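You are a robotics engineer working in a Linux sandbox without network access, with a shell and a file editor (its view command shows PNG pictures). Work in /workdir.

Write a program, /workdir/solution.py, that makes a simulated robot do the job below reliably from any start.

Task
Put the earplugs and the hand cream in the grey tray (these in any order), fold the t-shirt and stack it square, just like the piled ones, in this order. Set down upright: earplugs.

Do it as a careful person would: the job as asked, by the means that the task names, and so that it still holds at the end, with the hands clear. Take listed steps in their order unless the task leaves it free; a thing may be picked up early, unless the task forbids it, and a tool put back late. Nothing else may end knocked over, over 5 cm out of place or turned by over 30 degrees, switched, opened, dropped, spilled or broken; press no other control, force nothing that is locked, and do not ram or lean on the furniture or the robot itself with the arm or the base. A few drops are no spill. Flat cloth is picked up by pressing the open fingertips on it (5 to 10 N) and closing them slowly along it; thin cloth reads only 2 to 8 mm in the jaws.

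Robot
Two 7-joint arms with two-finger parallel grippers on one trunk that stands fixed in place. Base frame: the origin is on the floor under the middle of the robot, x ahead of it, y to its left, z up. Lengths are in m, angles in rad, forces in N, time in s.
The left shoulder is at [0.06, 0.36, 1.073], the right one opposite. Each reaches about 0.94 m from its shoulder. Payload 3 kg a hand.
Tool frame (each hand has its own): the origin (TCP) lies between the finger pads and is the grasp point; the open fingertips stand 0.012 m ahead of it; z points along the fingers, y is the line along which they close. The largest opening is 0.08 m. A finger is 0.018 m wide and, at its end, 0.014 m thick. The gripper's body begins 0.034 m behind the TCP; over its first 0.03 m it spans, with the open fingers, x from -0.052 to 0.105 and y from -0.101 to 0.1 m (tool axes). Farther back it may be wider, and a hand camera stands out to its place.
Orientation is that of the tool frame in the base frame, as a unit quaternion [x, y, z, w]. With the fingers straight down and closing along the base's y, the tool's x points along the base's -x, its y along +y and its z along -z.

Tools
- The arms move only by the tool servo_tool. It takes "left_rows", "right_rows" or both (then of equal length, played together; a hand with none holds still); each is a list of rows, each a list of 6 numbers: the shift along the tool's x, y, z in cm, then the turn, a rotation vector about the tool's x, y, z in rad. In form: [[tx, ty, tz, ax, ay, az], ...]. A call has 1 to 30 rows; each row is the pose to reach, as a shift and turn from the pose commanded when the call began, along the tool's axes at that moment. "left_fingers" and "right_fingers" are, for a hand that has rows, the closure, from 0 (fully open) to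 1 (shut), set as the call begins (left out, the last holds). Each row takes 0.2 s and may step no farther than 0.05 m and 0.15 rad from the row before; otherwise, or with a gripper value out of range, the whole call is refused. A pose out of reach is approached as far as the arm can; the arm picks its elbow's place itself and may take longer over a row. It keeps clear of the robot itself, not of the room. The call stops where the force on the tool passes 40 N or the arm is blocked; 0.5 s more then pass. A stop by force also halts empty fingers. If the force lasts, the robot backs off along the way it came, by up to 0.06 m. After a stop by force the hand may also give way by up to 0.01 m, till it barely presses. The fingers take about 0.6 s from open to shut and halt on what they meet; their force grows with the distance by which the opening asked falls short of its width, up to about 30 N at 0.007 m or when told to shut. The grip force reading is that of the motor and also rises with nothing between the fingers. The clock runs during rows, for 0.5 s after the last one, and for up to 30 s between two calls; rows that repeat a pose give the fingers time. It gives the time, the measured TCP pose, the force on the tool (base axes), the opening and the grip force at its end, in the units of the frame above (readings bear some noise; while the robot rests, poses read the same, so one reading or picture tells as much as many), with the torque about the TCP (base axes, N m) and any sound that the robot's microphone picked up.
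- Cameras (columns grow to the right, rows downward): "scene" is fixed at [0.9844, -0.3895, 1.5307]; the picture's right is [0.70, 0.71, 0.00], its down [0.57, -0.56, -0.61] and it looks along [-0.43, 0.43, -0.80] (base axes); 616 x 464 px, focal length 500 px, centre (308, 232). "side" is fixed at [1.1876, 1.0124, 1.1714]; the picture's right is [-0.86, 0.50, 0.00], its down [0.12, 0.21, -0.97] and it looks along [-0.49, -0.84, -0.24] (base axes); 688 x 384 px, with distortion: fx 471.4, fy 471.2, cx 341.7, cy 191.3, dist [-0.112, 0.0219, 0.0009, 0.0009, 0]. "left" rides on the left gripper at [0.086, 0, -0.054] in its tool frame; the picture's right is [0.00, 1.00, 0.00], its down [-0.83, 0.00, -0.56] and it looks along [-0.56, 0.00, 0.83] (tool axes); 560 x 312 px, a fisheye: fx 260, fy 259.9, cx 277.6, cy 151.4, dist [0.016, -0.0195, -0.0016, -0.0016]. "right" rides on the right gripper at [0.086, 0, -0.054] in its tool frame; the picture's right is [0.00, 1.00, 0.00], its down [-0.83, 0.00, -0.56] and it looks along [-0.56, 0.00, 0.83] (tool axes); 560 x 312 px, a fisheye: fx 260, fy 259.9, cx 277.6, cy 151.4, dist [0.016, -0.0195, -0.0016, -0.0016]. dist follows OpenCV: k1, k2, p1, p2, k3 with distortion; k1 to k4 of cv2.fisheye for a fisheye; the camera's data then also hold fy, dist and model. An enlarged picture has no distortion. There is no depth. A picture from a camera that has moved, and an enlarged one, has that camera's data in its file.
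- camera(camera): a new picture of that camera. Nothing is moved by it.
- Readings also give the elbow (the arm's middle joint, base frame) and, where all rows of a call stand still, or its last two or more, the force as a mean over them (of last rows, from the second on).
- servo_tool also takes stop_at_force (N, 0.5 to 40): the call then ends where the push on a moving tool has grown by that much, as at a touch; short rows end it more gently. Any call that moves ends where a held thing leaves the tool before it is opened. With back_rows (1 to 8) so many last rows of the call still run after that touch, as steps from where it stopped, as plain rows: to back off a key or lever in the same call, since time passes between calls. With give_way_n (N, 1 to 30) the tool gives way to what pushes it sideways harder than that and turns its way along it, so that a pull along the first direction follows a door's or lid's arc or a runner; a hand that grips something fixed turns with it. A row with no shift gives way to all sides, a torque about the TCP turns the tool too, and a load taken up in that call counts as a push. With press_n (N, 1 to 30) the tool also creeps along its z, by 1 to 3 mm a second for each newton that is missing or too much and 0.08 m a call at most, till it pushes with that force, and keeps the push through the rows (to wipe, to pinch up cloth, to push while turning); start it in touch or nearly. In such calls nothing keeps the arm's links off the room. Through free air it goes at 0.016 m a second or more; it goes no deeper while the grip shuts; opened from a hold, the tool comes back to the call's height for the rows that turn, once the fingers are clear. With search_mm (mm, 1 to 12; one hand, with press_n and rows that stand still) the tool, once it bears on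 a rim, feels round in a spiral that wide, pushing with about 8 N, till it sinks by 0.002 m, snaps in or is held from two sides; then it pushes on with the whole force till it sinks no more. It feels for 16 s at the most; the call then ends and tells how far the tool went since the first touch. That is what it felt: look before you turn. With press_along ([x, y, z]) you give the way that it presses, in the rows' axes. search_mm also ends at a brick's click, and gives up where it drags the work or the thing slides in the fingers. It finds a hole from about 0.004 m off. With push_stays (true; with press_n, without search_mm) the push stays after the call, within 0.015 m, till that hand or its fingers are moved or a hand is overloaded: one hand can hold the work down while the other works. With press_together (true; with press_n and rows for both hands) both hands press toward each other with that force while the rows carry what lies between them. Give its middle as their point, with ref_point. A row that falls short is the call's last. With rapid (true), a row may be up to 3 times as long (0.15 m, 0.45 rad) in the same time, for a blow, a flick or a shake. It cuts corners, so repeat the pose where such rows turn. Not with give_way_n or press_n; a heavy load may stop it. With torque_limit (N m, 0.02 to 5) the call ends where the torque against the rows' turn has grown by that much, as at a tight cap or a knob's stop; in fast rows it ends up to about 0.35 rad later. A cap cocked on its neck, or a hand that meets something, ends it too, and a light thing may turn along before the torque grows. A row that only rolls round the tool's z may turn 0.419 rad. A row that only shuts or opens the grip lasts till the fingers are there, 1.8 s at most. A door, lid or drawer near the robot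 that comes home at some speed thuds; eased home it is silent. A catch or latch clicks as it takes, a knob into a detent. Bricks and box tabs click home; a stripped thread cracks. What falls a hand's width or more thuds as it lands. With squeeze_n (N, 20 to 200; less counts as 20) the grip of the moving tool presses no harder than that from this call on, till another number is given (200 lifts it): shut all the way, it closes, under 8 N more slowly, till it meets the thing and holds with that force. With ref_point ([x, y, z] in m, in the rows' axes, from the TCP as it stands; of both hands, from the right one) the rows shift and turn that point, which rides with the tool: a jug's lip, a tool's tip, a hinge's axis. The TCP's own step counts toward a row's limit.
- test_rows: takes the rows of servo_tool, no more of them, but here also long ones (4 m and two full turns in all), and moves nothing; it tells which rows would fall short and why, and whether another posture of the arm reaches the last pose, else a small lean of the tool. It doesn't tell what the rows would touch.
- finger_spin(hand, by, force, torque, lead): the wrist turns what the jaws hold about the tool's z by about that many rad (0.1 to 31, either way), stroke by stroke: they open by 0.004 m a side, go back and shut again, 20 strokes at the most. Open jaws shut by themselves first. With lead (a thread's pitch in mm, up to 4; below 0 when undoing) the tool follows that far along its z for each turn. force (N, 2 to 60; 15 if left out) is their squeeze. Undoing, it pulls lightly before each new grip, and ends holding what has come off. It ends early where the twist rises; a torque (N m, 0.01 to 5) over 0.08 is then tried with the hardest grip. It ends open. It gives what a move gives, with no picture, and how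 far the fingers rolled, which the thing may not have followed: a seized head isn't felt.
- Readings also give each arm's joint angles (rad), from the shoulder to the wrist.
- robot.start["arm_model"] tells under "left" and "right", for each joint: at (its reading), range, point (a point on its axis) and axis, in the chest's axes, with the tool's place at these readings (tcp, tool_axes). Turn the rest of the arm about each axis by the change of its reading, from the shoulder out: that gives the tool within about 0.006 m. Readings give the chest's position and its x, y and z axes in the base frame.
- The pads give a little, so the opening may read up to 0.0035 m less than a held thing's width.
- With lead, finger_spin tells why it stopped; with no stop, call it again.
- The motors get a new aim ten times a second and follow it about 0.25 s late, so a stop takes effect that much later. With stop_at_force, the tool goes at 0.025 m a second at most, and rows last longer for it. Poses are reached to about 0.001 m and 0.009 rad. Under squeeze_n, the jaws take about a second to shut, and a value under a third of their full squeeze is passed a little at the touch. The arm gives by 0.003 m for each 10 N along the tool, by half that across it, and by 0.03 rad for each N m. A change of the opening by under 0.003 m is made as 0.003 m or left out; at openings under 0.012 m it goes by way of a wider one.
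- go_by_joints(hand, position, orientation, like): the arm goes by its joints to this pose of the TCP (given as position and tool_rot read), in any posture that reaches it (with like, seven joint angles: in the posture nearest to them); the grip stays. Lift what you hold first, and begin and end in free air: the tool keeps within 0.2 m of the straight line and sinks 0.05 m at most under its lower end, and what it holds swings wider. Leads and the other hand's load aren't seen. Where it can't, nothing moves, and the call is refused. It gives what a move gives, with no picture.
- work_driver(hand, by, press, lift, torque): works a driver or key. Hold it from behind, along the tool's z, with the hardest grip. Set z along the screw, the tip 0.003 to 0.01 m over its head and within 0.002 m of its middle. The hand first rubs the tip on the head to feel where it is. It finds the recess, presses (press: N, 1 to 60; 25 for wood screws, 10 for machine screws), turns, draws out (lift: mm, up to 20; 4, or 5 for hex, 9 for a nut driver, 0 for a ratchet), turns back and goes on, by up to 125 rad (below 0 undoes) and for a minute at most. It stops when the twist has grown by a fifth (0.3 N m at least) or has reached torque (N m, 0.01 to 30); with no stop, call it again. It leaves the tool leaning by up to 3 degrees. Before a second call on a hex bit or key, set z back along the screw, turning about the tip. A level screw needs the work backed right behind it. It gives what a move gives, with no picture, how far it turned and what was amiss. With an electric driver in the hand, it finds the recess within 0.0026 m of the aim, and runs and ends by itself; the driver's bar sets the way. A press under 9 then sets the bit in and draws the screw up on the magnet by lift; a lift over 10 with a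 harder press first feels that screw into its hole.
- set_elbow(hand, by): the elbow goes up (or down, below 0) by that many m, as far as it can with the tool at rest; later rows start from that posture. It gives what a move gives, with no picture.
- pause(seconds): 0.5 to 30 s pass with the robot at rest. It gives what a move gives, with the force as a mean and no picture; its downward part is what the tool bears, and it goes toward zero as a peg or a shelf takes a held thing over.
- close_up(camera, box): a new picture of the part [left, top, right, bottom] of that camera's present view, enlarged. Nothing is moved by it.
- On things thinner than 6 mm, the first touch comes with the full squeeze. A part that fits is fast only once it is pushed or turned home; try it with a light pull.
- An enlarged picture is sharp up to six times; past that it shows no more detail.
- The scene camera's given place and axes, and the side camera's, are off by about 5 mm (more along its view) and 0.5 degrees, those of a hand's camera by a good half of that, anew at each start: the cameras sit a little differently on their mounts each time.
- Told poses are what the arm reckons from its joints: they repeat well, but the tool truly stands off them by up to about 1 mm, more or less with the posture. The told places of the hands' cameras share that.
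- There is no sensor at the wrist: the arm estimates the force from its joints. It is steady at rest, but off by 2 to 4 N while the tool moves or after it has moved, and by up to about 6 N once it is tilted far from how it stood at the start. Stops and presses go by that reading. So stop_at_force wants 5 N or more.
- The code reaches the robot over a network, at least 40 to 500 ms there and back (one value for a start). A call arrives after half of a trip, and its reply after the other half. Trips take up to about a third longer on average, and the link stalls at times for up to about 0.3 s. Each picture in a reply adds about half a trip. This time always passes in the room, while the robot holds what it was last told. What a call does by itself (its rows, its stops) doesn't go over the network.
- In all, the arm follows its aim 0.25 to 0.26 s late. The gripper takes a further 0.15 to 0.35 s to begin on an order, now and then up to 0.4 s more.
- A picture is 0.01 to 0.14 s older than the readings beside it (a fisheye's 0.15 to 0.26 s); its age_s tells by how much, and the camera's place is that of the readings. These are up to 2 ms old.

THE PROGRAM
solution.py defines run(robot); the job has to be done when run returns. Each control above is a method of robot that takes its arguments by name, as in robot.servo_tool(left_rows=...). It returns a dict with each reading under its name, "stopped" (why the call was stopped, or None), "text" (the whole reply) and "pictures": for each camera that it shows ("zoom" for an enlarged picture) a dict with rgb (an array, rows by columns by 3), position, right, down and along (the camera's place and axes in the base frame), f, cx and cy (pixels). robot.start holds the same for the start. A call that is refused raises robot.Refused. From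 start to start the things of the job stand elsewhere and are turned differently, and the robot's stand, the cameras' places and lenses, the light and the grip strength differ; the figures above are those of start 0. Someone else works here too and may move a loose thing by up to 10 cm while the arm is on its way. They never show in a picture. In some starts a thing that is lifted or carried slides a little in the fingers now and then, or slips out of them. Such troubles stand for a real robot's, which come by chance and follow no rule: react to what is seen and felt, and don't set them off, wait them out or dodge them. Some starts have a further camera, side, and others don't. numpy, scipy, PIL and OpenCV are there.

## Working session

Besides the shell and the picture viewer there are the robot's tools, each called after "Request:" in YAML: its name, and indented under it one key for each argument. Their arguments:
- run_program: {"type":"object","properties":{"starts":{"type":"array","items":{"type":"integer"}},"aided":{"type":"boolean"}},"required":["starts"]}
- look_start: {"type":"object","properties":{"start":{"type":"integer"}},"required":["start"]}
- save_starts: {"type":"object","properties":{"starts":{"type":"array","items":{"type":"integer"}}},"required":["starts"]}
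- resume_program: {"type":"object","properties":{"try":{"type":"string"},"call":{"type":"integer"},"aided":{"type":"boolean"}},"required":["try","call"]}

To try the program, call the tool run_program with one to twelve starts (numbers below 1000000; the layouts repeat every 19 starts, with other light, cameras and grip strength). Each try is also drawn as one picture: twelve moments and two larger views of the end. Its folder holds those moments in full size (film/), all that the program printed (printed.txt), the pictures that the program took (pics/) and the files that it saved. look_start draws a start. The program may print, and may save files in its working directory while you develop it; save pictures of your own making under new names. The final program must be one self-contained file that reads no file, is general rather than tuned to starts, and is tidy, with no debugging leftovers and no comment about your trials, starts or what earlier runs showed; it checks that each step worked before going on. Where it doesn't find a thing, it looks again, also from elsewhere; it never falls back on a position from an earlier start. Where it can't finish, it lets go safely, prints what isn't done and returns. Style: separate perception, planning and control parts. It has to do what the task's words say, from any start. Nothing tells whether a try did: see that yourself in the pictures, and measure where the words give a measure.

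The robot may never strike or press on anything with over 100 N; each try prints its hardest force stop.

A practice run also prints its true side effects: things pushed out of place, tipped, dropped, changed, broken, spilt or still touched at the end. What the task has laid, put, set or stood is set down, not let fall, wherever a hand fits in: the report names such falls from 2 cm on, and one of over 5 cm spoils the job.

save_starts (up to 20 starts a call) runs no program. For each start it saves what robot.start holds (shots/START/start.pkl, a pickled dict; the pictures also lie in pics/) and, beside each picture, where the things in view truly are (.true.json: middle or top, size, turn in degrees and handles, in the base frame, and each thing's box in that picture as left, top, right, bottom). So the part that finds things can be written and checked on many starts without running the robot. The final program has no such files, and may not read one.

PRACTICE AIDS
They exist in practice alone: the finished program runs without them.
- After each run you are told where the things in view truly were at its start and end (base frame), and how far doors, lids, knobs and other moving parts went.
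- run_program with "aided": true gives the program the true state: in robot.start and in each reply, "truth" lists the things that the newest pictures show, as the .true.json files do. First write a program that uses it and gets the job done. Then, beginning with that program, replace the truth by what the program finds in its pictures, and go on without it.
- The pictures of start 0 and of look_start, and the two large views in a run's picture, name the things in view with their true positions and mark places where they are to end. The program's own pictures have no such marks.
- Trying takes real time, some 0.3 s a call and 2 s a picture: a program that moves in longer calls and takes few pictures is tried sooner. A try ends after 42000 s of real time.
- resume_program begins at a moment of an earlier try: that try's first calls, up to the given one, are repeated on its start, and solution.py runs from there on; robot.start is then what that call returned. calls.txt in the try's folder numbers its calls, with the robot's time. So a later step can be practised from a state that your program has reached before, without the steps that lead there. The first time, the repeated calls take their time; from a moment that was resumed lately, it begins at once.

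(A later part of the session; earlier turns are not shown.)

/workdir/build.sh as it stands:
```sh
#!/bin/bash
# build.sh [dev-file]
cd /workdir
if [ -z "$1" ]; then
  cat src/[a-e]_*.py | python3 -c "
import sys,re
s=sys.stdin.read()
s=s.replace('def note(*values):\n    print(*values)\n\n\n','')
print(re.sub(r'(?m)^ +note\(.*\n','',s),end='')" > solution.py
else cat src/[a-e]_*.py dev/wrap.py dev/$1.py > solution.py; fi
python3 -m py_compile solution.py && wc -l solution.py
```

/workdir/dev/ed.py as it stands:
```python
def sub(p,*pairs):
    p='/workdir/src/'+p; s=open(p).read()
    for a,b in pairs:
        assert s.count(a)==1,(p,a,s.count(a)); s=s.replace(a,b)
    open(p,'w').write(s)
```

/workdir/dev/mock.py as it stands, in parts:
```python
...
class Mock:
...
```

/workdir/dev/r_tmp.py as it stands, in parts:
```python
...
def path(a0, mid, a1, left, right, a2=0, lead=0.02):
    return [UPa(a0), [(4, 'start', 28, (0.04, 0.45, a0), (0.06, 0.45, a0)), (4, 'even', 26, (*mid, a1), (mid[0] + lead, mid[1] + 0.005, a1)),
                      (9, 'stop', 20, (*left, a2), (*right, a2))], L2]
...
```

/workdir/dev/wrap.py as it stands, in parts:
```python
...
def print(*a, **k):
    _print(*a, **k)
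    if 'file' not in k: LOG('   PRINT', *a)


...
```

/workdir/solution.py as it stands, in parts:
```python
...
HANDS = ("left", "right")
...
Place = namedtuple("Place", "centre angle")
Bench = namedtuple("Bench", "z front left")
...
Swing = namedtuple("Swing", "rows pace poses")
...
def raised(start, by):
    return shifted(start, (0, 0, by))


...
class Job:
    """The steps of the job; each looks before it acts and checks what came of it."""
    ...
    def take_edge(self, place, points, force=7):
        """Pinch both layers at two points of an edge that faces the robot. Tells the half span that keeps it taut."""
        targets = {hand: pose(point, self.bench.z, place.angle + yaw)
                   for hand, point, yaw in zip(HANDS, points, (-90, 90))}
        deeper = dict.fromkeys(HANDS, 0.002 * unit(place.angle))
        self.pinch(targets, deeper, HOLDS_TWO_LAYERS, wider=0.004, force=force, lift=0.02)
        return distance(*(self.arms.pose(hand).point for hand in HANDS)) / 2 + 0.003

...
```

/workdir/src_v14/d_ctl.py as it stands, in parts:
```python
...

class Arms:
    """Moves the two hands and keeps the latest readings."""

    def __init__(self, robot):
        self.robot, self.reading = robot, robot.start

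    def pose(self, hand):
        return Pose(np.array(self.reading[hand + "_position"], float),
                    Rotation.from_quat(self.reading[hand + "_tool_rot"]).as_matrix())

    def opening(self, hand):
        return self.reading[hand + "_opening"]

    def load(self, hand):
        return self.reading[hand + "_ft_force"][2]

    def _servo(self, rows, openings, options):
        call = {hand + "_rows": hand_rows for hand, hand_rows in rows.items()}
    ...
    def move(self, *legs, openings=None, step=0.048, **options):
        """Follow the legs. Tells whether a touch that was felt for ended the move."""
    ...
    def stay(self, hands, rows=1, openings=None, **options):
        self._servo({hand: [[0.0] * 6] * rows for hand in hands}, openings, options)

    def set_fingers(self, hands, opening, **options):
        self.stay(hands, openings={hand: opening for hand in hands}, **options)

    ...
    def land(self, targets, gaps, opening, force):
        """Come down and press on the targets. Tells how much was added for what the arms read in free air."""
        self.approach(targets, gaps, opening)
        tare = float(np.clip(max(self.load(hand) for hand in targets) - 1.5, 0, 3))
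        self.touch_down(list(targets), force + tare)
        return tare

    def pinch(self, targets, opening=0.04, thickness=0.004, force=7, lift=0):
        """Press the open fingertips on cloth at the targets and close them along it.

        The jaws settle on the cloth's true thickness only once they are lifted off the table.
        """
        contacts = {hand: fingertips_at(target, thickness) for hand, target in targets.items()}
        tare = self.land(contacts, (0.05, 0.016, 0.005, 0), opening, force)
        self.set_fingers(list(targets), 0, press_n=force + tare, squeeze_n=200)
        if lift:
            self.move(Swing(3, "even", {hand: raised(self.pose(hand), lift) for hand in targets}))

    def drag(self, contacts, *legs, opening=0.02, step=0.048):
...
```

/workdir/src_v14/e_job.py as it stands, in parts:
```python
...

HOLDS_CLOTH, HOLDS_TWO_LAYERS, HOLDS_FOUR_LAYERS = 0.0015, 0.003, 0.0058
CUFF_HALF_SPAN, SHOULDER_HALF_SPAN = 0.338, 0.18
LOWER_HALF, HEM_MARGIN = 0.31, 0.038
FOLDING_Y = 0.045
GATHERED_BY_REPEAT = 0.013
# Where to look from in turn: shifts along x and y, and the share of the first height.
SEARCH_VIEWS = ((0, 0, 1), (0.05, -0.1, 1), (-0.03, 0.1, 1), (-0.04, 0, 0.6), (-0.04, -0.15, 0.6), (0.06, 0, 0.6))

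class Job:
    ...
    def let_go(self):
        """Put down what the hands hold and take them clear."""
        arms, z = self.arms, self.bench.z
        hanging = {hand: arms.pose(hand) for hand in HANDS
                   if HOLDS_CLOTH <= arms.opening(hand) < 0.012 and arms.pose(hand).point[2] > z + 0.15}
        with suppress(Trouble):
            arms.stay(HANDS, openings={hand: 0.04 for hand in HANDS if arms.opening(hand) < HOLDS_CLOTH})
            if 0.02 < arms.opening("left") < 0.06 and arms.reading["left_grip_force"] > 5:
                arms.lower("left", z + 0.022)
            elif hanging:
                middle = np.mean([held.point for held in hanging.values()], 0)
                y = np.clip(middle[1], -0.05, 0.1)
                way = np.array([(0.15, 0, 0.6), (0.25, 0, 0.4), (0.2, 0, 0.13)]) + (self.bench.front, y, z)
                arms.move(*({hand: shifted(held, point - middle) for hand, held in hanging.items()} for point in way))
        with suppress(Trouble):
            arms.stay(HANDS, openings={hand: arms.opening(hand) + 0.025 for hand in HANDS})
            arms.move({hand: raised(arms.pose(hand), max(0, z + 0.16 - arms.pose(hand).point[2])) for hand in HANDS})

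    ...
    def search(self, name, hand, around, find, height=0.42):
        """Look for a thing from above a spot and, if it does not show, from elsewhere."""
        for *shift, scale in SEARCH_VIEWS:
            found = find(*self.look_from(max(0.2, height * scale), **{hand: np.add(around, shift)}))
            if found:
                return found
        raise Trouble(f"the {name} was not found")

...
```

```bash
cd /workdir; python3 - <<'EOF'
import glob,re,numpy as np
R=[]
for f in sorted(glob.glob('/workdir/runs/0[789]*/log.txt')):
    if not re.search(r'/(080|082|098)_',f): continue
    T=open(f).read().split('\n')
    i=[k for k,l in enumerate(T) if re.match(r'\[\d+\] swing<lay_lower_half',l)]
    og=re.findall(r' o([\d.]+) g(-?\d+)',T[i[0]])
    hem=next(l for l in T[i[2]:] if 'T hem' in l); m=re.search(r'hem (\S+) (\S+)',hem)
    a,b=eval(m[1]),eval(m[2]); eff=lambda p:p[0]-max(0,0.741-p[2])
    cr=[re.findall(r'\| ([lr]) \S+ \S+ o([\d.]+) g(-?\d+)',l) for l in T[i[2]:] if re.match(r'\[\d+\] set_fingers<pinch',l)]
    R.append((min(int(og[0][1]),int(og[1][1])),f.split('/')[3],og,round(eff(b),3),round(eff(a),3),len(i)//3,' '.join('%s%s/%s'%c[0] for c in cr)))
for r in sorted(R): print(*r)
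for name,sel in (('weak',[r for r in R if r[0]<15]),('firm',[r for r in R if r[0]>=15])):
    x=np.array([(r[3]+r[4])/2 for r in sel]); print(name,len(x),x.mean().round(3),x.std().round(3),np.median(x))
EOF
cat dev/r_var.py; cat dev/r_lay2.py | head -60
```

```text
3 080_start215 [('4.0', '3'), ('3.0', '21')] 0.579 0.604 1 l6.3/5 r4.3/21 r7.9/9
3 098_start258 [('3.7', '22'), ('4.1', '3')] 0.579 0.606 1 l7.3/9 r4.3/22 r6.6/15
5 080_start218 [('3.7', '11'), ('5.3', '5')] 0.584 0.619 1 l3.9/32 r4.8/5 r6.9/14
5 080_start223 [('3.6', '29'), ('3.3', '5')] 0.591 0.602 1 l5.4/8 r7.8/14
5 082_start240 [('4.1', '8'), ('3.6', '5')] 0.52 0.508 2 l3.8/33 r6.2/10
7 082_start239 [('4.1', '7'), ('3.3', '28')] 0.594 0.61 1 l4.1/26 r7.0/10
7 098_start267 [('3.6', '12'), ('3.3', '7')] 0.589 0.58 1 l7.6/14 r6.3/14
8 080_start222 [('3.8', '9'), ('3.5', '8')] 0.588 0.606 1 l6.2/22 r4.1/45 r5.9/28
9 080_start213 [('3.9', '9'), ('2.7', '9')] 0.581 0.56 1 l6.6/22 r3.9/10 r6.6/17
9 080_start220 [('4.2', '9'), ('3.6', '41')] 0.59 0.606 1 l6.3/13 r4.2/41 r6.3/24
9 098_start238 [('3.2', '36'), ('4.0', '9')] 0.592 0.631 2 l7.9/22 r6.5/15
10 080_start214 [('3.7', '10'), ('3.9', '34')] 0.572 0.6 1 l3.6/34 r6.6/26
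10 080_start221 [('3.8', '10'), ('3.4', '39')] 0.603 0.641 2 l6.2/18 r5.0/10 r7.0/21
10 098_start240 [('4.2', '10'), ('4.0', '33')] 0.582 0.602 1 l3.4/33 l7.7/13 r6.7/13
11 082_start242 [('4.0', '38'), ('4.0', '11')] 0.574 0.595 1 l6.3/17 r6.9/17
12 080_start219 [('3.8', '12'), ('3.2', '38')] 0.583 0.586 1 l5.4/38 r5.1/11 r6.7/18
13 082_start238 [('3.6', '13'), ('4.3', '36')] 0.55 0.534 2 l4.3/36 r6.8/18
15 082_start224 [('3.4', '15'), ('3.8', '42')] 0.592 0.607 1 l4.2/10 r4.6/42 r6.8/20
19 082_start244 [('3.6', '22'), ('3.0', '19')] 0.582 0.615 1 l7.3/8 r7.3/9
21 098_start230 [('3.4', '32'), ('4.9', '21')] 0.609 0.655 2 l5.2/6 r7.0/16
22 082_start227 [('3.5', '22'), ('3.5', '22')] 0.592 0.626 2 l7.6/16 r7.1/10
22 082_start237 [('3.6', '22'), ('3.4', '22')] 0.592 0.614 1 l7.9/21 r6.5/13
22 082_start243 [('3.5', '22'), ('3.2', '22')] 0.6 0.607 1 l5.2/6 r5.5/17 r7.8/8
22 098_start227 [('3.9', '22'), ('4.4', '22')] 0.573 0.6 1 l7.4/12 r8.0/9
22 098_start243 [('3.8', '22'), ('3.5', '22')] 0.623 0.628 3 l6.4/7 r7.0/8
24 082_start241 [('3.8', '24'), ('4.9', '24')] 0.598 0.644 2 l6.0/16 r7.3/8
24 098_start269 [('3.9', '24'), ('2.8', '24')] 0.57 0.572 1 l3.9/24 r6.4/6
26 082_start236 [('3.5', '27'), ('3.7', '26')] 0.58 0.601 1 l7.9/12 r7.7/14
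26 098_start236 [('3.3', '26'), ('4.4', '26')] 0.572 0.597 1 l6.8/12 r6.6/15
28 080_start212 [('3.6', '29'), ('3.0', '28')] 0.58 0.577 1 l3.4/29 l4.4/30 r6.8/11
29 080_start216 [('3.5', '29'), ('4.2', '29')] 0.587 0.604 1 l7.0/12 r7.0/20
31 082_start230 [('4.2', '32'), ('4.2', '31')] 0.584 0.602 1 l5.7/24 r7.0/14
32 098_start218 [('3.7', '32'), ('4.4', '32')] 0.582 0.607 1 l4.8/20 r6.9/25
33 080_start217 [('3.4', '33'), ('3.4', '33')] 0.568 0.596 1 l4.9/33 r7.6/16
33 098_start217 [('3.4', '33'), ('4.2', '33')] 0.601 0.665 2 l4.6/6 r6.1/14
42 098_start266 [('3.7', '42'), ('3.9', '42')] 0.588 0.607 1 l6.7/22 r4.9/42 r7.3/26
weak 17 0.586 0.025 0.592
firm 19 0.6 0.017 0.5974999999999999
def dev(robot):
    inner = Job.smooth_corner
    def run(job):
        job.lies_square(); scene(job)
        inner(job); scene(job)
    Job.smooth_corner = run
    hooks()
    _final_run(Spy(robot))
def zoom(job, cam, point, half):
    d = job.cams.get(cam) or job.robot.camera(camera=cam)['pictures'][cam]
    job.cams[cam] = d
    q = (np.array(point) - d['position']) @ np.array([d['right'], d['down'], d['along']]).T
    H, W = d['rgb'].shape[:2]
    u, v, r = d['cx'] + d['f'] * q[0] / q[2], d['cy'] + d['f'] * q[1] / q[2], d['f'] * half / q[2]
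    r = min(r, W / 2 - 1, H / 1.5 - 1)
    u, v = np.clip(u, r, W - r), np.clip(v, 0.75 * r, H - 0.75 * r)
    job.robot.close_up(camera=cam, box=[int(u - r), int(v - 0.75 * r), int(u + r), int(v + 0.75 * r)])


def dev(robot):
    job = self = Job(Spy(robot)); job.cams = {}
    if STATE: restore(job, STATE)
    else:
        place = Place(np.array([0.654, -0.442]), -64.5)
        job.bench = Bench(0.7404, 0.54, 0.54); job.pile_height = 0.0362
        job.pile = Box(Place(spot(place, -0.017, -0.004), place.angle), 0.33, 0.269)
    keep(job, 'x')
    arms, z, pile = self.arms, self.bench.z, self.pile
    half_span = distance(arms.pose('left').point, arms.pose('right').point) / 2
    alongs = 0.025 - pile.length / 2 + np.array([0, 2 * half_span])
    def over_pile(tilt, *spots):
        return {hand: reaching(hand, spot(pile.place, along + (more + [0])[0], inward - pile.width / 2), z + self.pile_height + height,
                               pile.place.angle + yaw + (more + [0, 0])[1], tilt, 0.70)
                for hand, along, yaw, (inward, height, *more) in zip(HANDS, alongs, (0, 180), spots)}
    for item in ARG:
        if item == 'smooth': continue
        if item[0] == 'pic':
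            for cam in item[3:] or ('scene', 'side', 'left'):
                with suppress(robot.Refused):
                    job.robot.camera(camera=cam) if cam in HANDS else zoom(job, cam, (*pile.place.centre, z + item[1]), item[2])
        else:
            arms.move(*(Swing(rows, pace, over_pile(*rest)) for rows, pace, *rest in item))
    arms.release(HANDS, 0.04, np.append(-0.02 * unit(pile.place.angle + 30), 0.08))
    self.pile_height += 0.022
    arms.move(Swing(9, "soft", {"left": pose((0.5, 0.2), z + 0.36), "right": pose((0.52, pile.place.centre[1]), z + 0.41)}),
              openings={hand: FULL_OPENING for hand in HANDS})
    job.lies_square()
    zoom(job, 'scene', (*pile.place.centre, z + 0.05), 0.24)
    if 'smooth' in ARG:
        job.smooth_corner(); job.lies_square()
        zoom(job, 'scene', (*pile.place.centre, z + 0.05), 0.24)
```

```bash
cd /workdir; python3 - <<'EOF'
import glob,re,numpy as np
for f in sorted(glob.glob('/workdir/runs/0[789]*/log.txt')):
    if not re.search(r'/(080|082|098)_',f): continue
    T=open(f).read().split('\n')
    out=[]
    for pat,h in ((r'(take_crease|fold_onto_pile)<','l'),(r'fold_onto_pile<','r'),(r'spread<','l'),(r'swing<turn_over','l')):
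        v=[(float(o),int(g)) for l in T if re.match(r'\[\d+\] '+pat,l) for hh,o,g in re.findall(r'\| ([lr]) \S+ \S+ o([\d.]+) g(-?\d+)',l) if hh==h and float(o)<14]
        out.append('%.1f/%-2d>%.1f/%-2d'%(*v[0],*v[-1])+('*' if v[0][0]-v[-1][0]>1.05 else ' '))
    print(f.split('/')[3],' | '.join(out))
EOF
```

```text
080_start212 4.2/29>3.9/29  | 6.2/10>5.1/29* | 3.5/7 >3.2/6   | 3.2/8 >3.1/9  
080_start213 6.2/21>5.5/41  | 6.2/16>6.2/15  | 4.7/14>3.1/41* | 3.9/10>3.9/9  
080_start214 3.4/34>3.4/34  | 6.1/24>5.8/22  | 3.7/34>3.6/34  | 3.2/5 >3.2/4  
080_start215 5.6/3 >3.6/21* | 7.3/8 >6.9/7   | 4.0/21>3.6/21  | 3.6/5 >3.3/4  
080_start216 6.3/10>4.6/29* | 6.6/18>6.3/18  | 3.8/6 >3.2/5   | 3.8/10>3.8/10 
080_start217 4.9/33>4.6/33  | 6.8/13>6.5/11  | 4.6/10>4.2/8   | 3.4/7 >3.4/6  
080_start218 3.7/32>3.5/32  | 6.4/11>6.2/11  | 3.7/9 >3.0/7   | 3.5/8 >3.0/7  
080_start219 5.1/38>4.6/38  | 6.5/17>6.5/18  | 3.5/16>3.2/14  | 3.8/14>3.8/14 
080_start220 4.5/41>3.9/41  | 5.4/41>5.4/41  | 3.3/10>3.0/9   | 3.3/40>3.3/41 
080_start221 5.0/39>4.2/39  | 6.6/20>6.4/19  | 3.5/7 >3.0/6   | 3.7/7 >3.4/5  
080_start222 5.0/45>4.3/45  | 5.7/28>5.7/27  | 3.2/45>3.1/45  | 3.4/46>3.2/45 
080_start223 4.2/5 >4.5/5   | 6.9/11>6.6/10  | 3.6/6 >3.3/5   | 3.3/9 >3.3/10 
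082_start224 4.2/9 >4.2/9   | 6.1/18>6.1/16  | 4.2/16>3.0/42* | 3.0/8 >3.0/8  
082_start227 7.1/15>5.3/22* | 6.4/9 >6.2/8   | 3.9/4 >2.1/22* | 3.9/6 >3.7/6  
082_start230 5.2/23>4.7/22  | 6.8/13>6.5/11  | 3.4/9 >3.1/9   | 4.2/7 >3.9/7  
082_start236 7.5/10>5.1/26* | 6.8/12>6.6/11  | 2.9/25>2.9/26  | 3.7/5 >3.5/4  
082_start237 7.0/19>5.9/16* | 5.9/12>5.0/22  | 4.1/22>4.0/22  | 3.1/6 >3.1/7  
082_start238 4.3/36>4.3/36  | 6.1/16>5.0/36* | 4.0/10>3.2/8   | 3.2/10>3.2/11 
082_start239 3.7/27>3.3/27  | 6.7/9 >6.7/9   | 4.1/6 >3.0/4 * | 3.0/28>3.0/27 
082_start240 3.4/33>3.4/32  | 4.4/32>4.3/33  | 4.6/11>3.4/33* | 4.6/33>4.6/33 
082_start241 5.8/14>4.6/24* | 7.0/8 >6.8/7   | 3.8/6 >2.9/3   | 3.5/5 >3.4/5  
082_start242 5.0/38>4.6/38  | 6.6/15>6.3/13  | 3.3/38>3.0/38  | 4.6/38>4.3/38 
082_start243 3.8/2 >2.3/22* | 6.7/6 >6.7/6   | 3.5/7 >3.2/7   | 3.2/22>3.2/22 
082_start244 6.3/6 >5.0/22* | 6.9/8 >6.6/8   | 4.6/21>4.0/22  | 4.0/4 >3.6/3  
098_start217 4.2/5 >4.2/5   | 4.9/33>4.9/33  | 3.8/33>3.4/33  | 3.4/6 >3.4/5  
098_start218 3.9/32>3.7/32  | 6.4/23>6.2/22  | 3.5/8 >3.0/8   | 3.7/5 >3.5/5  
098_start227 6.4/11>5.5/22  | 7.4/7 >6.9/7   | 4.1/22>3.9/22  | 3.2/5 >3.0/5  
098_start230 4.4/3 >3.1/32* | 6.5/15>6.5/15  | 3.1/10>2.9/9   | 3.4/11>3.1/9  
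098_start236 5.3/26>4.6/26  | 6.4/14>6.4/15  | 3.5/5 >3.3/5   | 3.3/7 >3.3/8  
098_start238 7.2/20>4.3/36* | 6.1/14>5.0/36* | 3.2/13>2.9/12  | 3.2/8 >3.2/7  
098_start240 7.0/11>4.0/33* | 5.0/33>4.8/33  | 3.6/33>3.5/33  | 3.2/7 >3.1/5  
098_start243 3.8/22>3.5/22  | 6.1/6 >4.6/22* | 3.8/8 >3.5/6   | 4.1/7 >4.1/7  
098_start258 6.5/8 >4.9/22* | 6.5/15>6.5/15  | 3.4/6 >3.1/7   | 2.6/22>2.6/22 
098_start266 6.3/21>4.8/42* | 7.0/25>6.8/24  | 3.7/14>3.4/14  | 3.8/12>3.7/12 
098_start267 6.9/12>4.6/33* | 5.0/34>4.6/33  | 3.6/33>3.6/33  | 4.3/8 >4.0/8  
098_start269 3.7/24>3.7/24  | 6.2/5 >4.8/24* | 4.8/7 >3.2/24* | 3.2/7 >3.0/6  
```

```bash
cd /workdir; cat > /tmp/e.py <<'EOF'
exec(open('/workdir/dev/ed.py').read())
sub('d_ctl.py',
('''control

class Arms:''','''control

HOLDS_CLOTH, HOLDS_TWO_LAYERS, HOLDS_FOUR_LAYERS = 0.0015, 0.003, 0.0058
FIRM_GRIP = 9


class Arms:'''),
('''        return self.reading[hand + "_opening"]

''','''        return self.reading[hand + "_opening"]

    def grip(self, hand):
        return self.reading[hand + "_grip_force"]

'''),
('''        tare = self.land(contacts, (0.05, 0.016, 0.005, 0), opening, force)
        self.set_fingers(list(targets), 0, press_n=force + tare, squeeze_n=200)
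        if lift:
            self.move(Swing(3, "even", {hand: raised(self.pose(hand), lift) for hand in targets}))
''','''        force += self.land(contacts, (0.05, 0.016, 0.005, 0), opening, force)
        self.set_fingers(list(targets), 0, press_n=force, squeeze_n=200)
        self.firm_up(list(targets), force)
        if lift:
            self.move(Swing(3, "even", {hand: raised(self.pose(hand), lift) for hand in targets}))

    def firm_up(self, hands, force):
        """Ease the jaws that hold thin cloth only loosely and shut them anew, with the fingertips still pressing."""
        eased = {hand: self.opening(hand) + 0.0035 for hand in hands
                 if self.grip(hand) < FIRM_GRIP and self.opening(hand) < HOLDS_FOUR_LAYERS}
        if eased:
            self.stay(list(eased), openings=eased, press_n=force)
            self.set_fingers(list(eased), 0, press_n=force)
'''))
sub('e_job.py',
('HOLDS_CLOTH, HOLDS_TWO_LAYERS, HOLDS_FOUR_LAYERS = 0.0015, 0.003, 0.0058\n',''),
('arms.reading["left_grip_force"] > 5','arms.grip("left") > 5'))
EOF
python3 /tmp/e.py && ./build.sh && diff solution.py solution_v14.py; python3 - <<'EOF'
import glob,re,numpy as np
for f in sorted(glob.glob('/workdir/runs/0[789]*/log.txt')):
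    if not re.search(r'/(082|098)_',f): continue
    T=open(f).read().split('\n')
    k=[i for i,l in enumerate(T) if re.match(r'\[\d+\] see_shirt<see_half\S* right',l)]
    if not k: continue
    l=next(l for l in T[k[-1]:] if 'T hem' in l); m=re.search(r'hem (\S+) (\S+)',l); a,b=eval(m[1]),eval(m[2])
    P=[re.search(r'\| ([lr]) (\S+)',l).groups() for l in T[k[-1]:] if re.match(r'\[\d+\] set_fingers<pinch',l)]
    far=eval([p for h,p in P if h=='l'][0]); near=eval([p for h,p in P if h=='r'][0])
    hem=np.interp(near[1],[a[1],b[1]],[a[0],b[0]])
    last=[l for l in T if 'T hem' in l][-1]
    print(f.split('/')[3],'hem %.3f near-hem %.3f far-hem %.3f'%(hem,near[0]-hem,far[0]-hem),re.search(r'top \S+',last)[0],len(P))
EOF
cat dev/dry3.py | head -30
```

```text
1418 solution.py
737,740d736
< HOLDS_CLOTH, HOLDS_TWO_LAYERS, HOLDS_FOUR_LAYERS = 0.0015, 0.003, 0.0058
< FIRM_GRIP = 9
< 
< 
754,756d749
<     def grip(self, hand):
<         return self.reading[hand + "_grip_force"]
< 
855,857c848,849
<         force += self.land(contacts, (0.05, 0.016, 0.005, 0), opening, force)
<         self.set_fingers(list(targets), 0, press_n=force, squeeze_n=200)
<         self.firm_up(list(targets), force)
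---
>         tare = self.land(contacts, (0.05, 0.016, 0.005, 0), opening, force)
>         self.set_fingers(list(targets), 0, press_n=force + tare, squeeze_n=200)
861,868d852
<     def firm_up(self, hands, force):
<         """Ease the jaws that hold thin cloth only loosely and shut them anew, with the fingertips still pressing."""
<         eased = {hand: self.opening(hand) + 0.0035 for hand in hands
<                  if self.grip(hand) < FIRM_GRIP and self.opening(hand) < HOLDS_FOUR_LAYERS}
<         if eased:
<             self.stay(list(eased), openings=eased, press_n=force)
<             self.set_fingers(list(eased), 0, press_n=force)
< 
899a884
> HOLDS_CLOTH, HOLDS_TWO_LAYERS, HOLDS_FOUR_LAYERS = 0.0015, 0.003, 0.0058
925c910
<             if 0.02 < arms.opening("left") < 0.06 and arms.grip("left") > 5:
---
>             if 0.02 < arms.opening("left") < 0.06 and arms.reading["left_grip_force"] > 5:
082_start224 hem 0.579 near-hem 0.048 far-hem 0.285 top 0.815 3
082_start227 hem 0.572 near-hem 0.054 far-hem 0.280 top 0.821 2
082_start230 hem 0.570 near-hem 0.056 far-hem 0.293 top 0.818 2
082_start236 hem 0.565 near-hem 0.060 far-hem 0.286 top 0.818 2
082_start237 hem 0.578 near-hem 0.050 far-hem 0.295 top 0.815 2
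082_start238 hem 0.570 near-hem 0.055 far-hem 0.298 top 0.817 2
082_start239 hem 0.572 near-hem 0.053 far-hem 0.288 top 0.822 2
082_start240 hem 0.573 near-hem 0.055 far-hem 0.291 top 0.822 2
082_start241 hem 0.573 near-hem 0.054 far-hem 0.290 top 0.816 2
082_start242 hem 0.568 near-hem 0.057 far-hem 0.293 top 0.817 2
082_start243 hem 0.578 near-hem 0.052 far-hem 0.292 top 0.82 3
082_start244 hem 0.572 near-hem 0.052 far-hem 0.289 top 0.815 2
098_start217 hem 0.570 near-hem 0.053 far-hem 0.286 top 0.819 2
098_start218 hem 0.574 near-hem 0.052 far-hem 0.289 top 0.813 2
098_start227 hem 0.563 near-hem 0.062 far-hem 0.286 top 0.815 2
098_start230 hem 0.571 near-hem 0.057 far-hem 0.285 top 0.813 2
098_start236 hem 0.566 near-hem 0.055 far-hem 0.284 top 0.825 2
098_start238 hem 0.571 near-hem 0.053 far-hem 0.287 top 0.817 2
098_start240 hem 0.574 near-hem 0.052 far-hem 0.292 top 0.815 3
098_start243 hem 0.577 near-hem 0.052 far-hem 0.283 top 0.814 2
098_start258 hem 0.580 near-hem 0.050 far-hem 0.292 top 0.823 3
098_start266 hem 0.574 near-hem 0.054 far-hem 0.292 top 0.817 3
098_start267 hem 0.577 near-hem 0.052 far-hem 0.299 top 0.817 2
098_start269 hem 0.569 near-hem 0.058 far-hem 0.301 top 0.829 2
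import sys; sys.path.insert(0,'/workdir/dev')
from mock import Mock
import glob
for f in sorted(glob.glob('/workdir/src/[a-e]_*.py')): exec(compile(open(f).read(),f,'exec'))
class M(Mock):
    def servo_tool(s,**a):
        r=Mock.servo_tool(s,**a)
        for h in HANDS:
            r[h+'_ft_force']=[0,0,a.get('press_n',0)]
            if r[h+'_opening']<0.004: r[h+'_opening']=0.005
        return r
def make(d=0.0,pile=((0.79,-0.71),5)):
    m=M(3); job=Job(m); job.bench=Bench(0.74,0.54,0.496+d); job.pile=Box(Place(np.array(pile[0])+[0,d],pile[1]),0.329,0.269); job.pile_home=job.pile.place
    job.tray=Place(np.array([0.75,min(0.436+d,0.47)]),0); job.shirt_y=0.045
    job.picture=lambda h:None
    job.look_from(0.36,left=(0.62,0.42),right=(0.62,-0.58))
    return m,job
if __name__=='__main__':
  for d in (0,0.15):
    m,job=make(d); print('d',d,'lane',job.lane())
    def cuffs():
        job.look_from(0.3,right=(0.56,-0.29+d)); job.look_from(0.2,right=(0.585,-0.3+d))
        return Corner(np.array([0.588,-0.256+d]),90,15,0),Corner(np.array([0.663,-0.343+d]),90,15,0)
    job.see_cuffs=cuffs
    def stage(n): print(' --',n,'call',m.n,'t',round(m.t))
    job.spread(); stage('spread')
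    job.look_from(0.36,left=(0.56,0.17),right=(0.56,-0.17)); job.turn_over(Place(np.array([0.6,0.0]),2),0.47); stage('turned')
    job.look_from(0.36,left=(0.56,0.17),right=(0.56,-0.17))
    find_laid_hem=lambda *a:0.59; extent=lambda *a:(0.03,0.36)
    job.fold_in_half(Place(np.array([0.62,0.0]),0),None); stage('halved')
```

```bash
cd /workdir; ./build.sh; rm -rf src_v15; cp -r src src_v15; cp solution.py solution_v15.py; awk 'length>120' solution.py | wc -l; python3 - <<'EOF'
import sys; sys.path.insert(0,'/workdir/dev')
from mock import Mock
exec(open('/workdir/solution.py').read())
class M(Mock):
    def servo_tool(s,**a):
        print({k:v for k,v in a.items() if 'rows' not in k}, [k for k in a if 'rows' in k])
        r=Mock.servo_tool(s,**a)
        for h in HANDS:
            r[h+'_ft_force']=[0,0,a.get('press_n',0)]; r[h+'_grip_force']=5 if h=='right' else 20
            if r[h+'_opening']<0.004: r[h+'_opening']=0.005
        return r
job=Job(M(3)); job.bench=Bench(0.74,0.54,0.5)
print(job.take_edge(Place(np.array([0.62,0]),0),np.array([[0.7,0.18],[0.7,-0.18]]),9))
EOF
```

```text
1418 solution.py
0
{'left_fingers': 0.5, 'right_fingers': 0.5} ['left_rows', 'right_rows']
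{'press_n': 9.0} ['left_rows', 'right_rows']
{'left_fingers': 1.0, 'right_fingers': 1.0, 'press_n': 9.0, 'squeeze_n': 200} ['left_rows', 'right_rows']
{'right_fingers': 0.89375, 'press_n': 9.0} ['right_rows']
{'right_fingers': 1.0, 'press_n': 9.0} ['right_rows']
{} ['left_rows', 'right_rows']
0.183
```

Request:
run_program:
  starts: [294,295,296,297,298,299,300,301,302,303,304,305]

```text
start 294: the program ran to its end; ended at 449 s after 219 calls; force stops 0; side effects: none; picture: runs/108_start294/film.png
truly, at the start (base frame, m): earplugs middle [0.639, -0.041, 0.763], turned 42.0 degrees; grey tray top [0.81, 0.223, 0.744], turned -118.0 degrees; hand cream middle [0.771, 0.093, 0.755], turned -168.0 degrees; work t-shirt middle [0.79, -0.291, 0.757], its own corners (two of the hem, then the upper outer ends) [[0.758, -0.438, 0.742], [0.78, -0.432, 0.741], [0.596, -0.231, 0.741], [0.687, -0.324, 0.746]], the middle of its top edge [0.854, -0.038, 0.746], 32% lying open; grey tray middle [0.81, 0.223, 0.752], turned -118.0 degrees
truly, at the end (base frame, m): earplugs middle [0.842, 0.196, 0.767], turned 43.0 degrees; grey tray top [0.804, 0.219, 0.744], turned -118.0 degrees; hand cream middle [0.784, 0.224, 0.759], turned -167.0 degrees; work t-shirt middle [0.807, -0.731, 0.791], its own corners (two of the hem, then the upper outer ends) [[0.933, -0.749, 0.781], [0.955, -0.767, 0.781], [0.847, -0.661, 0.788], [0.887, -0.791, 0.78]], the middle of its top edge [0.985, -0.727, 0.781], 27% lying open; grey tray middle [0.804, 0.219, 0.752], turned -118.0 degrees; folded work t-shirt middle [0.814, -0.724, 0.769], turned -89.0 degrees; folded work t-shirt middle [0.821, -0.73, 0.749], turned -92.0 degrees

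start 295: the program ran to its end; ended at 412 s after 198 calls; force stops 0; side effects: none; picture: runs/108_start295/film.png
truly, at the start (base frame, m): earplugs middle [0.613, 0.059, 0.763], turned 1.0 degrees; grey tray top [0.754, 0.183, 0.744], turned -96.0 degrees; hand cream middle [0.765, 0.05, 0.755], turned 58.0 degrees; work t-shirt middle [0.79, -0.291, 0.757], its own corners (two of the hem, then the upper outer ends) [[0.758, -0.438, 0.742], [0.78, -0.432, 0.741], [0.596, -0.231, 0.741], [0.687, -0.324, 0.746]], the middle of its top edge [0.854, -0.038, 0.746], 32% lying open; grey tray middle [0.754, 0.183, 0.752], turned -96.0 degrees
truly, at the end (base frame, m): earplugs middle [0.794, 0.177, 0.767], turned -4.0 degrees; grey tray top [0.755, 0.18, 0.744], turned -96.0 degrees; hand cream middle [0.731, 0.185, 0.759], turned 52.0 degrees; work t-shirt middle [0.776, -0.723, 0.792], its own corners (two of the hem, then the upper outer ends) [[0.914, -0.769, 0.781], [0.918, -0.788, 0.786], [0.807, -0.657, 0.795], [0.84, -0.791, 0.788]], the middle of its top edge [0.948, -0.761, 0.781], 26% lying open; grey tray middle [0.755, 0.18, 0.752], turned -96.0 degrees; folded work t-shirt middle [0.792, -0.715, 0.769], turned -100.0 degrees; folded work t-shirt middle [0.795, -0.723, 0.749], turned -103.0 degrees

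start 296: the program ran to its end; ended at 461 s after 214 calls; force stops 0; side effects: none; picture: runs/108_start296/film.png
truly, at the start (base frame, m): earplugs middle [0.61, 0.093, 0.763], turned 175.0 degrees; grey tray top [0.767, 0.255, 0.744], turned -93.0 degrees; hand cream middle [0.782, 0.097, 0.755], turned -66.0 degrees; work t-shirt middle [0.79, -0.241, 0.757], its own corners (two of the hem, then the upper outer ends) [[0.758, -0.388, 0.742], [0.78, -0.382, 0.741], [0.596, -0.181, 0.741], [0.687, -0.274, 0.746]], the middle of its top edge [0.854, 0.012, 0.746], 32% lying open; grey tray middle [0.767, 0.255, 0.752], turned -93.0 degrees
truly, at the end (base frame, m): earplugs middle [0.806, 0.248, 0.767], turned 171.0 degrees; grey tray top [0.764, 0.253, 0.744], turned -93.0 degrees; hand cream middle [0.743, 0.252, 0.759], turned -69.0 degrees; work t-shirt middle [0.812, -0.65, 0.792], its own corners (two of the hem, then the upper outer ends) [[0.936, -0.693, 0.781], [0.953, -0.688, 0.781], [0.838, -0.582, 0.795], [0.879, -0.709, 0.783]], the middle of its top edge [0.983, -0.668, 0.781], 26% lying open; grey tray middle [0.764, 0.253, 0.752], turned -93.0 degrees; folded work t-shirt middle [0.828, -0.651, 0.769], turned -94.0 degrees; folded work t-shirt middle [0.834, -0.664, 0.749], turned -97.0 degrees

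start 297: the program ran to its end; ended at 418 s after 196 calls; force stops 0; side effects: none; picture: runs/108_start297/film.png
truly, at the start (base frame, m): earplugs middle [0.597, 0.07, 0.763], turned -34.0 degrees; grey tray top [0.658, 0.227, 0.744], turned -78.0 degrees; hand cream middle [0.678, 0.067, 0.755], turned 160.0 degrees; work t-shirt middle [0.79, -0.241, 0.757], its own corners (two of the hem, then the upper outer ends) [[0.758, -0.388, 0.742], [0.78, -0.382, 0.741], [0.596, -0.181, 0.741], [0.687, -0.274, 0.746]], the middle of its top edge [0.854, 0.012, 0.746], 32% lying open; grey tray middle [0.658, 0.227, 0.752], turned -78.0 degrees
truly, at the end (base frame, m): earplugs middle [0.703, 0.232, 0.767], turned -38.0 degrees; grey tray top [0.658, 0.224, 0.744], turned -78.0 degrees; hand cream middle [0.642, 0.219, 0.759], turned 126.0 degrees; work t-shirt middle [0.836, -0.649, 0.79], its own corners (two of the hem, then the upper outer ends) [[0.993, -0.642, 0.781], [0.976, -0.671, 0.781], [0.864, -0.584, 0.788], [0.904, -0.72, 0.78]], the middle of its top edge [1.012, -0.642, 0.781], 26% lying open; grey tray middle [0.658, 0.224, 0.752], turned -78.0 degrees; folded work t-shirt middle [0.843, -0.646, 0.769], turned -90.0 degrees

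start 298: the program ran to its end; ended at 450 s after 217 calls; force stops 0; side effects: none; picture: runs/108_start298/film.png
truly, at the start (base frame, m): earplugs middle [0.586, 0.101, 0.763], turned -82.0 degrees; grey tray top [0.814, 0.237, 0.744], turned -72.0 degrees; hand cream middle [0.797, 0.098, 0.755], turned 12.0 degrees; work t-shirt middle [0.79, -0.241, 0.757], its own corners (two of the hem, then the upper outer ends) [[0.758, -0.388, 0.742], [0.78, -0.382, 0.741], [0.596, -0.181, 0.741], [0.687, -0.274, 0.746]], the middle of its top edge [0.854, 0.012, 0.746], 32% lying open; grey tray middle [0.814, 0.237, 0.752], turned -72.0 degrees
truly, at the end (base frame, m): earplugs middle [0.85, 0.251, 0.767], turned -79.0 degrees; grey tray top [0.812, 0.236, 0.744], turned -72.0 degrees; hand cream middle [0.793, 0.229, 0.759], turned 14.0 degrees; work t-shirt middle [0.798, -0.661, 0.792], its own corners (two of the hem, then the upper outer ends) [[0.927, -0.699, 0.783], [0.92, -0.707, 0.781], [0.847, -0.608, 0.79], [0.848, -0.731, 0.786]], the middle of its top edge [0.969, -0.702, 0.781], 27% lying open; grey tray middle [0.812, 0.236, 0.752], turned -72.0 degrees; folded work t-shirt middle [0.805, -0.653, 0.769], turned -106.0 degrees; folded work t-shirt middle [0.817, -0.663, 0.749], turned -110.0 degrees

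start 299: the program ran to its end; ended at 404 s after 202 calls; force stops 0; side effects: none; picture: runs/108_start299/film.png
truly, at the start (base frame, m): earplugs middle [0.6, 0.01, 0.763], turned 109.0 degrees; grey tray top [0.784, 0.215, 0.744], turned -112.0 degrees; hand cream middle [0.687, 0.074, 0.755], turned -47.0 degrees; work t-shirt middle [0.79, -0.291, 0.757], its own corners (two of the hem, then the upper outer ends) [[0.758, -0.438, 0.742], [0.78, -0.432, 0.741], [0.596, -0.231, 0.741], [0.687, -0.324, 0.746]], the middle of its top edge [0.854, -0.038, 0.746], 32% lying open; grey tray middle [0.784, 0.215, 0.752], turned -112.0 degrees
truly, at the end (base frame, m): earplugs middle [0.821, 0.19, 0.767], turned 102.0 degrees; grey tray top [0.779, 0.21, 0.744], turned -112.0 degrees; hand cream middle [0.761, 0.213, 0.759], turned -54.0 degrees; work t-shirt middle [0.797, -0.74, 0.791], its own corners (two of the hem, then the upper outer ends) [[0.92, -0.748, 0.781], [0.942, -0.763, 0.781], [0.828, -0.691, 0.799], [0.866, -0.804, 0.78]], the middle of its top edge [0.975, -0.739, 0.781], 27% lying open; grey tray middle [0.779, 0.21, 0.752], turned -112.0 degrees; folded work t-shirt middle [0.817, -0.735, 0.769], turned -88.0 degrees; folded work t-shirt middle [0.824, -0.742, 0.749], turned -91.0 degrees

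start 300: the program ran to its end; ended at 399 s after 203 calls; force stops 0; side effects: none; picture: runs/108_start300/film.png
truly, at the start (base frame, m): earplugs middle [0.6, 0.183, 0.763], turned -35.0 degrees; grey tray top [0.792, 0.315, 0.744], turned -79.0 degrees; hand cream middle [0.726, 0.167, 0.755], turned 162.0 degrees; work t-shirt middle [0.79, -0.191, 0.757], its own corners (two of the hem, then the upper outer ends) [[0.758, -0.338, 0.742], [0.78, -0.332, 0.741], [0.596, -0.131, 0.741], [0.687, -0.224, 0.746]], the middle of its top edge [0.854, 0.062, 0.746], 32% lying open; grey tray middle [0.792, 0.315, 0.752], turned -79.0 degrees
truly, at the end (base frame, m): earplugs middle [0.829, 0.32, 0.767], turned -39.0 degrees; grey tray top [0.793, 0.313, 0.744], turned -79.0 degrees; hand cream middle [0.772, 0.31, 0.759], turned 159.0 degrees; work t-shirt middle [0.771, -0.612, 0.791], its own corners (two of the hem, then the upper outer ends) [[0.92, -0.603, 0.781], [0.906, -0.624, 0.781], [0.799, -0.534, 0.789], [0.876, -0.669, 0.781]], the middle of its top edge [0.941, -0.596, 0.781], 26% lying open; grey tray middle [0.793, 0.313, 0.752], turned -79.0 degrees; folded work t-shirt middle [0.778, -0.602, 0.769], turned -84.0 degrees; folded work t-shirt middle [0.783, -0.603, 0.749], turned -87.0 degrees

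start 301: the program ran to its end; ended at 389 s after 195 calls; force stops 0; side effects: none; picture: runs/108_start301/film.png
truly, at the start (base frame, m): earplugs middle [0.603, 0.159, 0.763], turned -19.0 degrees; grey tray top [0.76, 0.27, 0.744], turned -86.0 degrees; hand cream middle [0.683, 0.085, 0.755], turned 10.0 degrees; work t-shirt middle [0.79, -0.241, 0.757], its own corners (two of the hem, then the upper outer ends) [[0.758, -0.388, 0.742], [0.78, -0.382, 0.741], [0.596, -0.181, 0.741], [0.687, -0.274, 0.746]], the middle of its top edge [0.854, 0.012, 0.746], 32% lying open; grey tray middle [0.76, 0.27, 0.752], turned -86.0 degrees
truly, at the end (base frame, m): earplugs middle [0.796, 0.259, 0.767], turned -14.0 degrees; grey tray top [0.754, 0.265, 0.744], turned -86.0 degrees; hand cream middle [0.736, 0.264, 0.759], turned 15.0 degrees; work t-shirt middle [0.797, -0.672, 0.791], its own corners (two of the hem, then the upper outer ends) [[0.929, -0.707, 0.781], [0.926, -0.709, 0.784], [0.834, -0.601, 0.789], [0.861, -0.75, 0.78]], the middle of its top edge [0.973, -0.696, 0.781], 27% lying open; grey tray middle [0.754, 0.265, 0.752], turned -86.0 degrees; folded work t-shirt middle [0.815, -0.667, 0.769], turned -98.0 degrees; folded work t-shirt middle [0.818, -0.677, 0.749], turned -101.0 degrees

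start 302: the program ran to its end; ended at 378 s after 197 calls; force stops 0; side effects: none; picture: runs/108_start302/film.png
truly, at the start (base frame, m): earplugs middle [0.635, 0.217, 0.763], turned -117.0 degrees; grey tray top [0.752, 0.375, 0.744], turned -68.0 degrees; hand cream middle [0.735, 0.216, 0.755], turned 11.0 degrees; work t-shirt middle [0.79, -0.141, 0.757], its own corners (two of the hem, then the upper outer ends) [[0.758, -0.288, 0.742], [0.78, -0.282, 0.741], [0.596, -0.081, 0.741], [0.687, -0.174, 0.746]], the middle of its top edge [0.854, 0.112, 0.746], 32% lying open; grey tray middle [0.752, 0.375, 0.752], turned -68.0 degrees
truly, at the end (base frame, m): earplugs middle [0.781, 0.39, 0.767], turned -111.0 degrees; grey tray top [0.746, 0.375, 0.744], turned -69.0 degrees; hand cream middle [0.725, 0.371, 0.759], turned 16.0 degrees; work t-shirt middle [0.771, -0.563, 0.79], its own corners (two of the hem, then the upper outer ends) [[0.897, -0.602, 0.781], [0.919, -0.606, 0.781], [0.805, -0.491, 0.789], [0.839, -0.64, 0.78]], the middle of its top edge [0.951, -0.57, 0.781], 27% lying open; grey tray middle [0.746, 0.375, 0.752], turned -69.0 degrees; folded work t-shirt middle [0.794, -0.56, 0.769], turned -94.0 degrees; folded work t-shirt middle [0.799, -0.573, 0.749], turned -98.0 degrees

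start 303: the program ran to its end; ended at 457 s after 240 calls; force stops 0; side effects: none; picture: runs/108_start303/film.png
truly, at the start (base frame, m): earplugs middle [0.61, 0.075, 0.763], turned -83.0 degrees; grey tray top [0.771, 0.18, 0.744], turned -99.0 degrees; hand cream middle [0.618, -0.027, 0.755], turned 0.0 degrees; work t-shirt middle [0.79, -0.291, 0.757], its own corners (two of the hem, then the upper outer ends) [[0.758, -0.438, 0.742], [0.78, -0.432, 0.741], [0.596, -0.231, 0.741], [0.687, -0.324, 0.746]], the middle of its top edge [0.854, -0.038, 0.746], 32% lying open; grey tray middle [0.771, 0.18, 0.752], turned -99.0 degrees
truly, at the end (base frame, m): earplugs middle [0.798, 0.172, 0.767], turned -78.0 degrees; grey tray top [0.761, 0.179, 0.744], turned -99.0 degrees; hand cream middle [0.742, 0.183, 0.759], turned 34.0 degrees; work t-shirt middle [0.752, -0.714, 0.79], its own corners (two of the hem, then the upper outer ends) [[0.896, -0.729, 0.781], [0.899, -0.763, 0.78], [0.786, -0.65, 0.789], [0.825, -0.782, 0.78]], the middle of its top edge [0.928, -0.714, 0.781], 27% lying open; grey tray middle [0.761, 0.179, 0.752], turned -99.0 degrees; folded work t-shirt middle [0.77, -0.71, 0.769], turned -92.0 degrees; folded work t-shirt middle [0.777, -0.721, 0.749], turned -96.0 degrees
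An attempt to move the hand cream failed: a move was stopped: stopped in row 12 (left hand): the held thing left the tool; the commanded pose is now the measured one.
An attempt to move the hand cream failed: a move was stopped: stopped in row 4 (left hand): the held thing left the tool; the commanded pose is now the measured one.

start 304: the program ran to its end; ended at 433 s after 209 calls; force stops 0; side effects: none; picture: runs/108_start304/film.png
truly, at the start (base frame, m): earplugs middle [0.654, -0.022, 0.763], turned -98.0 degrees; grey tray top [0.703, 0.239, 0.744], turned -80.0 degrees; hand cream middle [0.748, 0.084, 0.755], turned -23.0 degrees; work t-shirt middle [0.79, -0.241, 0.757], its own corners (two of the hem, then the upper outer ends) [[0.758, -0.388, 0.742], [0.78, -0.382, 0.741], [0.596, -0.181, 0.741], [0.687, -0.274, 0.746]], the middle of its top edge [0.854, 0.012, 0.746], 32% lying open; grey tray middle [0.703, 0.239, 0.752], turned -80.0 degrees
truly, at the end (base frame, m): earplugs middle [0.745, 0.242, 0.767], turned -44.0 degrees; grey tray top [0.702, 0.235, 0.744], turned -80.0 degrees; hand cream middle [0.681, 0.231, 0.759], turned -27.0 degrees; work t-shirt middle [0.756, -0.632, 0.791], its own corners (two of the hem, then the upper outer ends) [[0.903, -0.635, 0.782], [0.896, -0.652, 0.781], [0.777, -0.573, 0.793], [0.809, -0.692, 0.787]], the middle of its top edge [0.933, -0.633, 0.781], 27% lying open; grey tray middle [0.702, 0.235, 0.752], turned -80.0 degrees; folded work t-shirt middle [0.777, -0.632, 0.769], turned -90.0 degrees; folded work t-shirt middle [0.783, -0.643, 0.749], turned -93.0 degrees

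start 305: the program ran to its end; ended at 433 s after 213 calls; force stops 0; side effects: none; picture: runs/108_start305/film.png
truly, at the start (base frame, m): earplugs middle [0.695, 0.133, 0.763], turned 73.0 degrees; grey tray top [0.749, 0.291, 0.744], turned -111.0 degrees; hand cream middle [0.826, 0.143, 0.755], turned -92.0 degrees; work t-shirt middle [0.79, -0.191, 0.757], its own corners (two of the hem, then the upper outer ends) [[0.758, -0.338, 0.742], [0.78, -0.332, 0.741], [0.596, -0.131, 0.741], [0.687, -0.224, 0.746]], the middle of its top edge [0.854, 0.062, 0.746], 32% lying open; grey tray middle [0.749, 0.291, 0.752], turned -111.0 degrees
truly, at the end (base frame, m): earplugs middle [0.78, 0.269, 0.767], turned 66.0 degrees; grey tray top [0.742, 0.286, 0.744], turned -111.0 degrees; hand cream middle [0.722, 0.291, 0.759], turned -128.0 degrees; work t-shirt middle [0.833, -0.59, 0.792], its own corners (two of the hem, then the upper outer ends) [[0.958, -0.612, 0.781], [0.985, -0.633, 0.781], [0.865, -0.526, 0.792], [0.904, -0.655, 0.78]], the middle of its top edge [1.008, -0.596, 0.781], 26% lying open; grey tray middle [0.742, 0.286, 0.752], turned -111.0 degrees; folded work t-shirt middle [0.843, -0.585, 0.769], turned -92.0 degrees
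```

```bash
cd /workdir; python3 dev/fin.py 108 "294:0.814,-0.724,-89,0.985,-0.727 295:0.792,-0.715,-100,0.948,-0.761 296:0.828,-0.651,-94,0.983,-0.668 297:0.843,-0.646,-90,1.012,-0.642 298:0.805,-0.653,-106,0.969,-0.702 299:0.817,-0.735,-88,0.975,-0.739 300:0.778,-0.602,-84,0.941,-0.596 301:0.815,-0.667,-98,0.973,-0.696 302:0.794,-0.56,-94,0.951,-0.57 303:0.77,-0.71,-92,0.928,-0.714 304:0.777,-0.632,-90,0.933,-0.633 305:0.843,-0.585,-92,1.008,-0.596"; cat runs/108_start*/printed.txt
```

```text
294 neck along 17.1 across -0.6
295 neck along 16.2 across -1.8
296 neck along 15.6 across -0.6
297 neck along 16.9 across +0.4
298 neck along 17.1 across -0.2
299 neck along 15.8 across -1.0
300 neck along 16.3 across -1.1
301 neck along 16.0 across -0.7
302 neck along 15.7 across +0.1
303 neck along 15.8 across +0.2
304 neck along 15.6 across -0.1
305 neck along 16.5 across -0.5
An attempt to move the hand cream failed: a move was stopped: stopped in row 12 (left hand): the held thing left the tool; the commanded pose is now the measured one.
An attempt to move the hand cream failed: a move was stopped: stopped in row 4 (left hand): the held thing left the tool; the commanded pose is now the measured one.
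```

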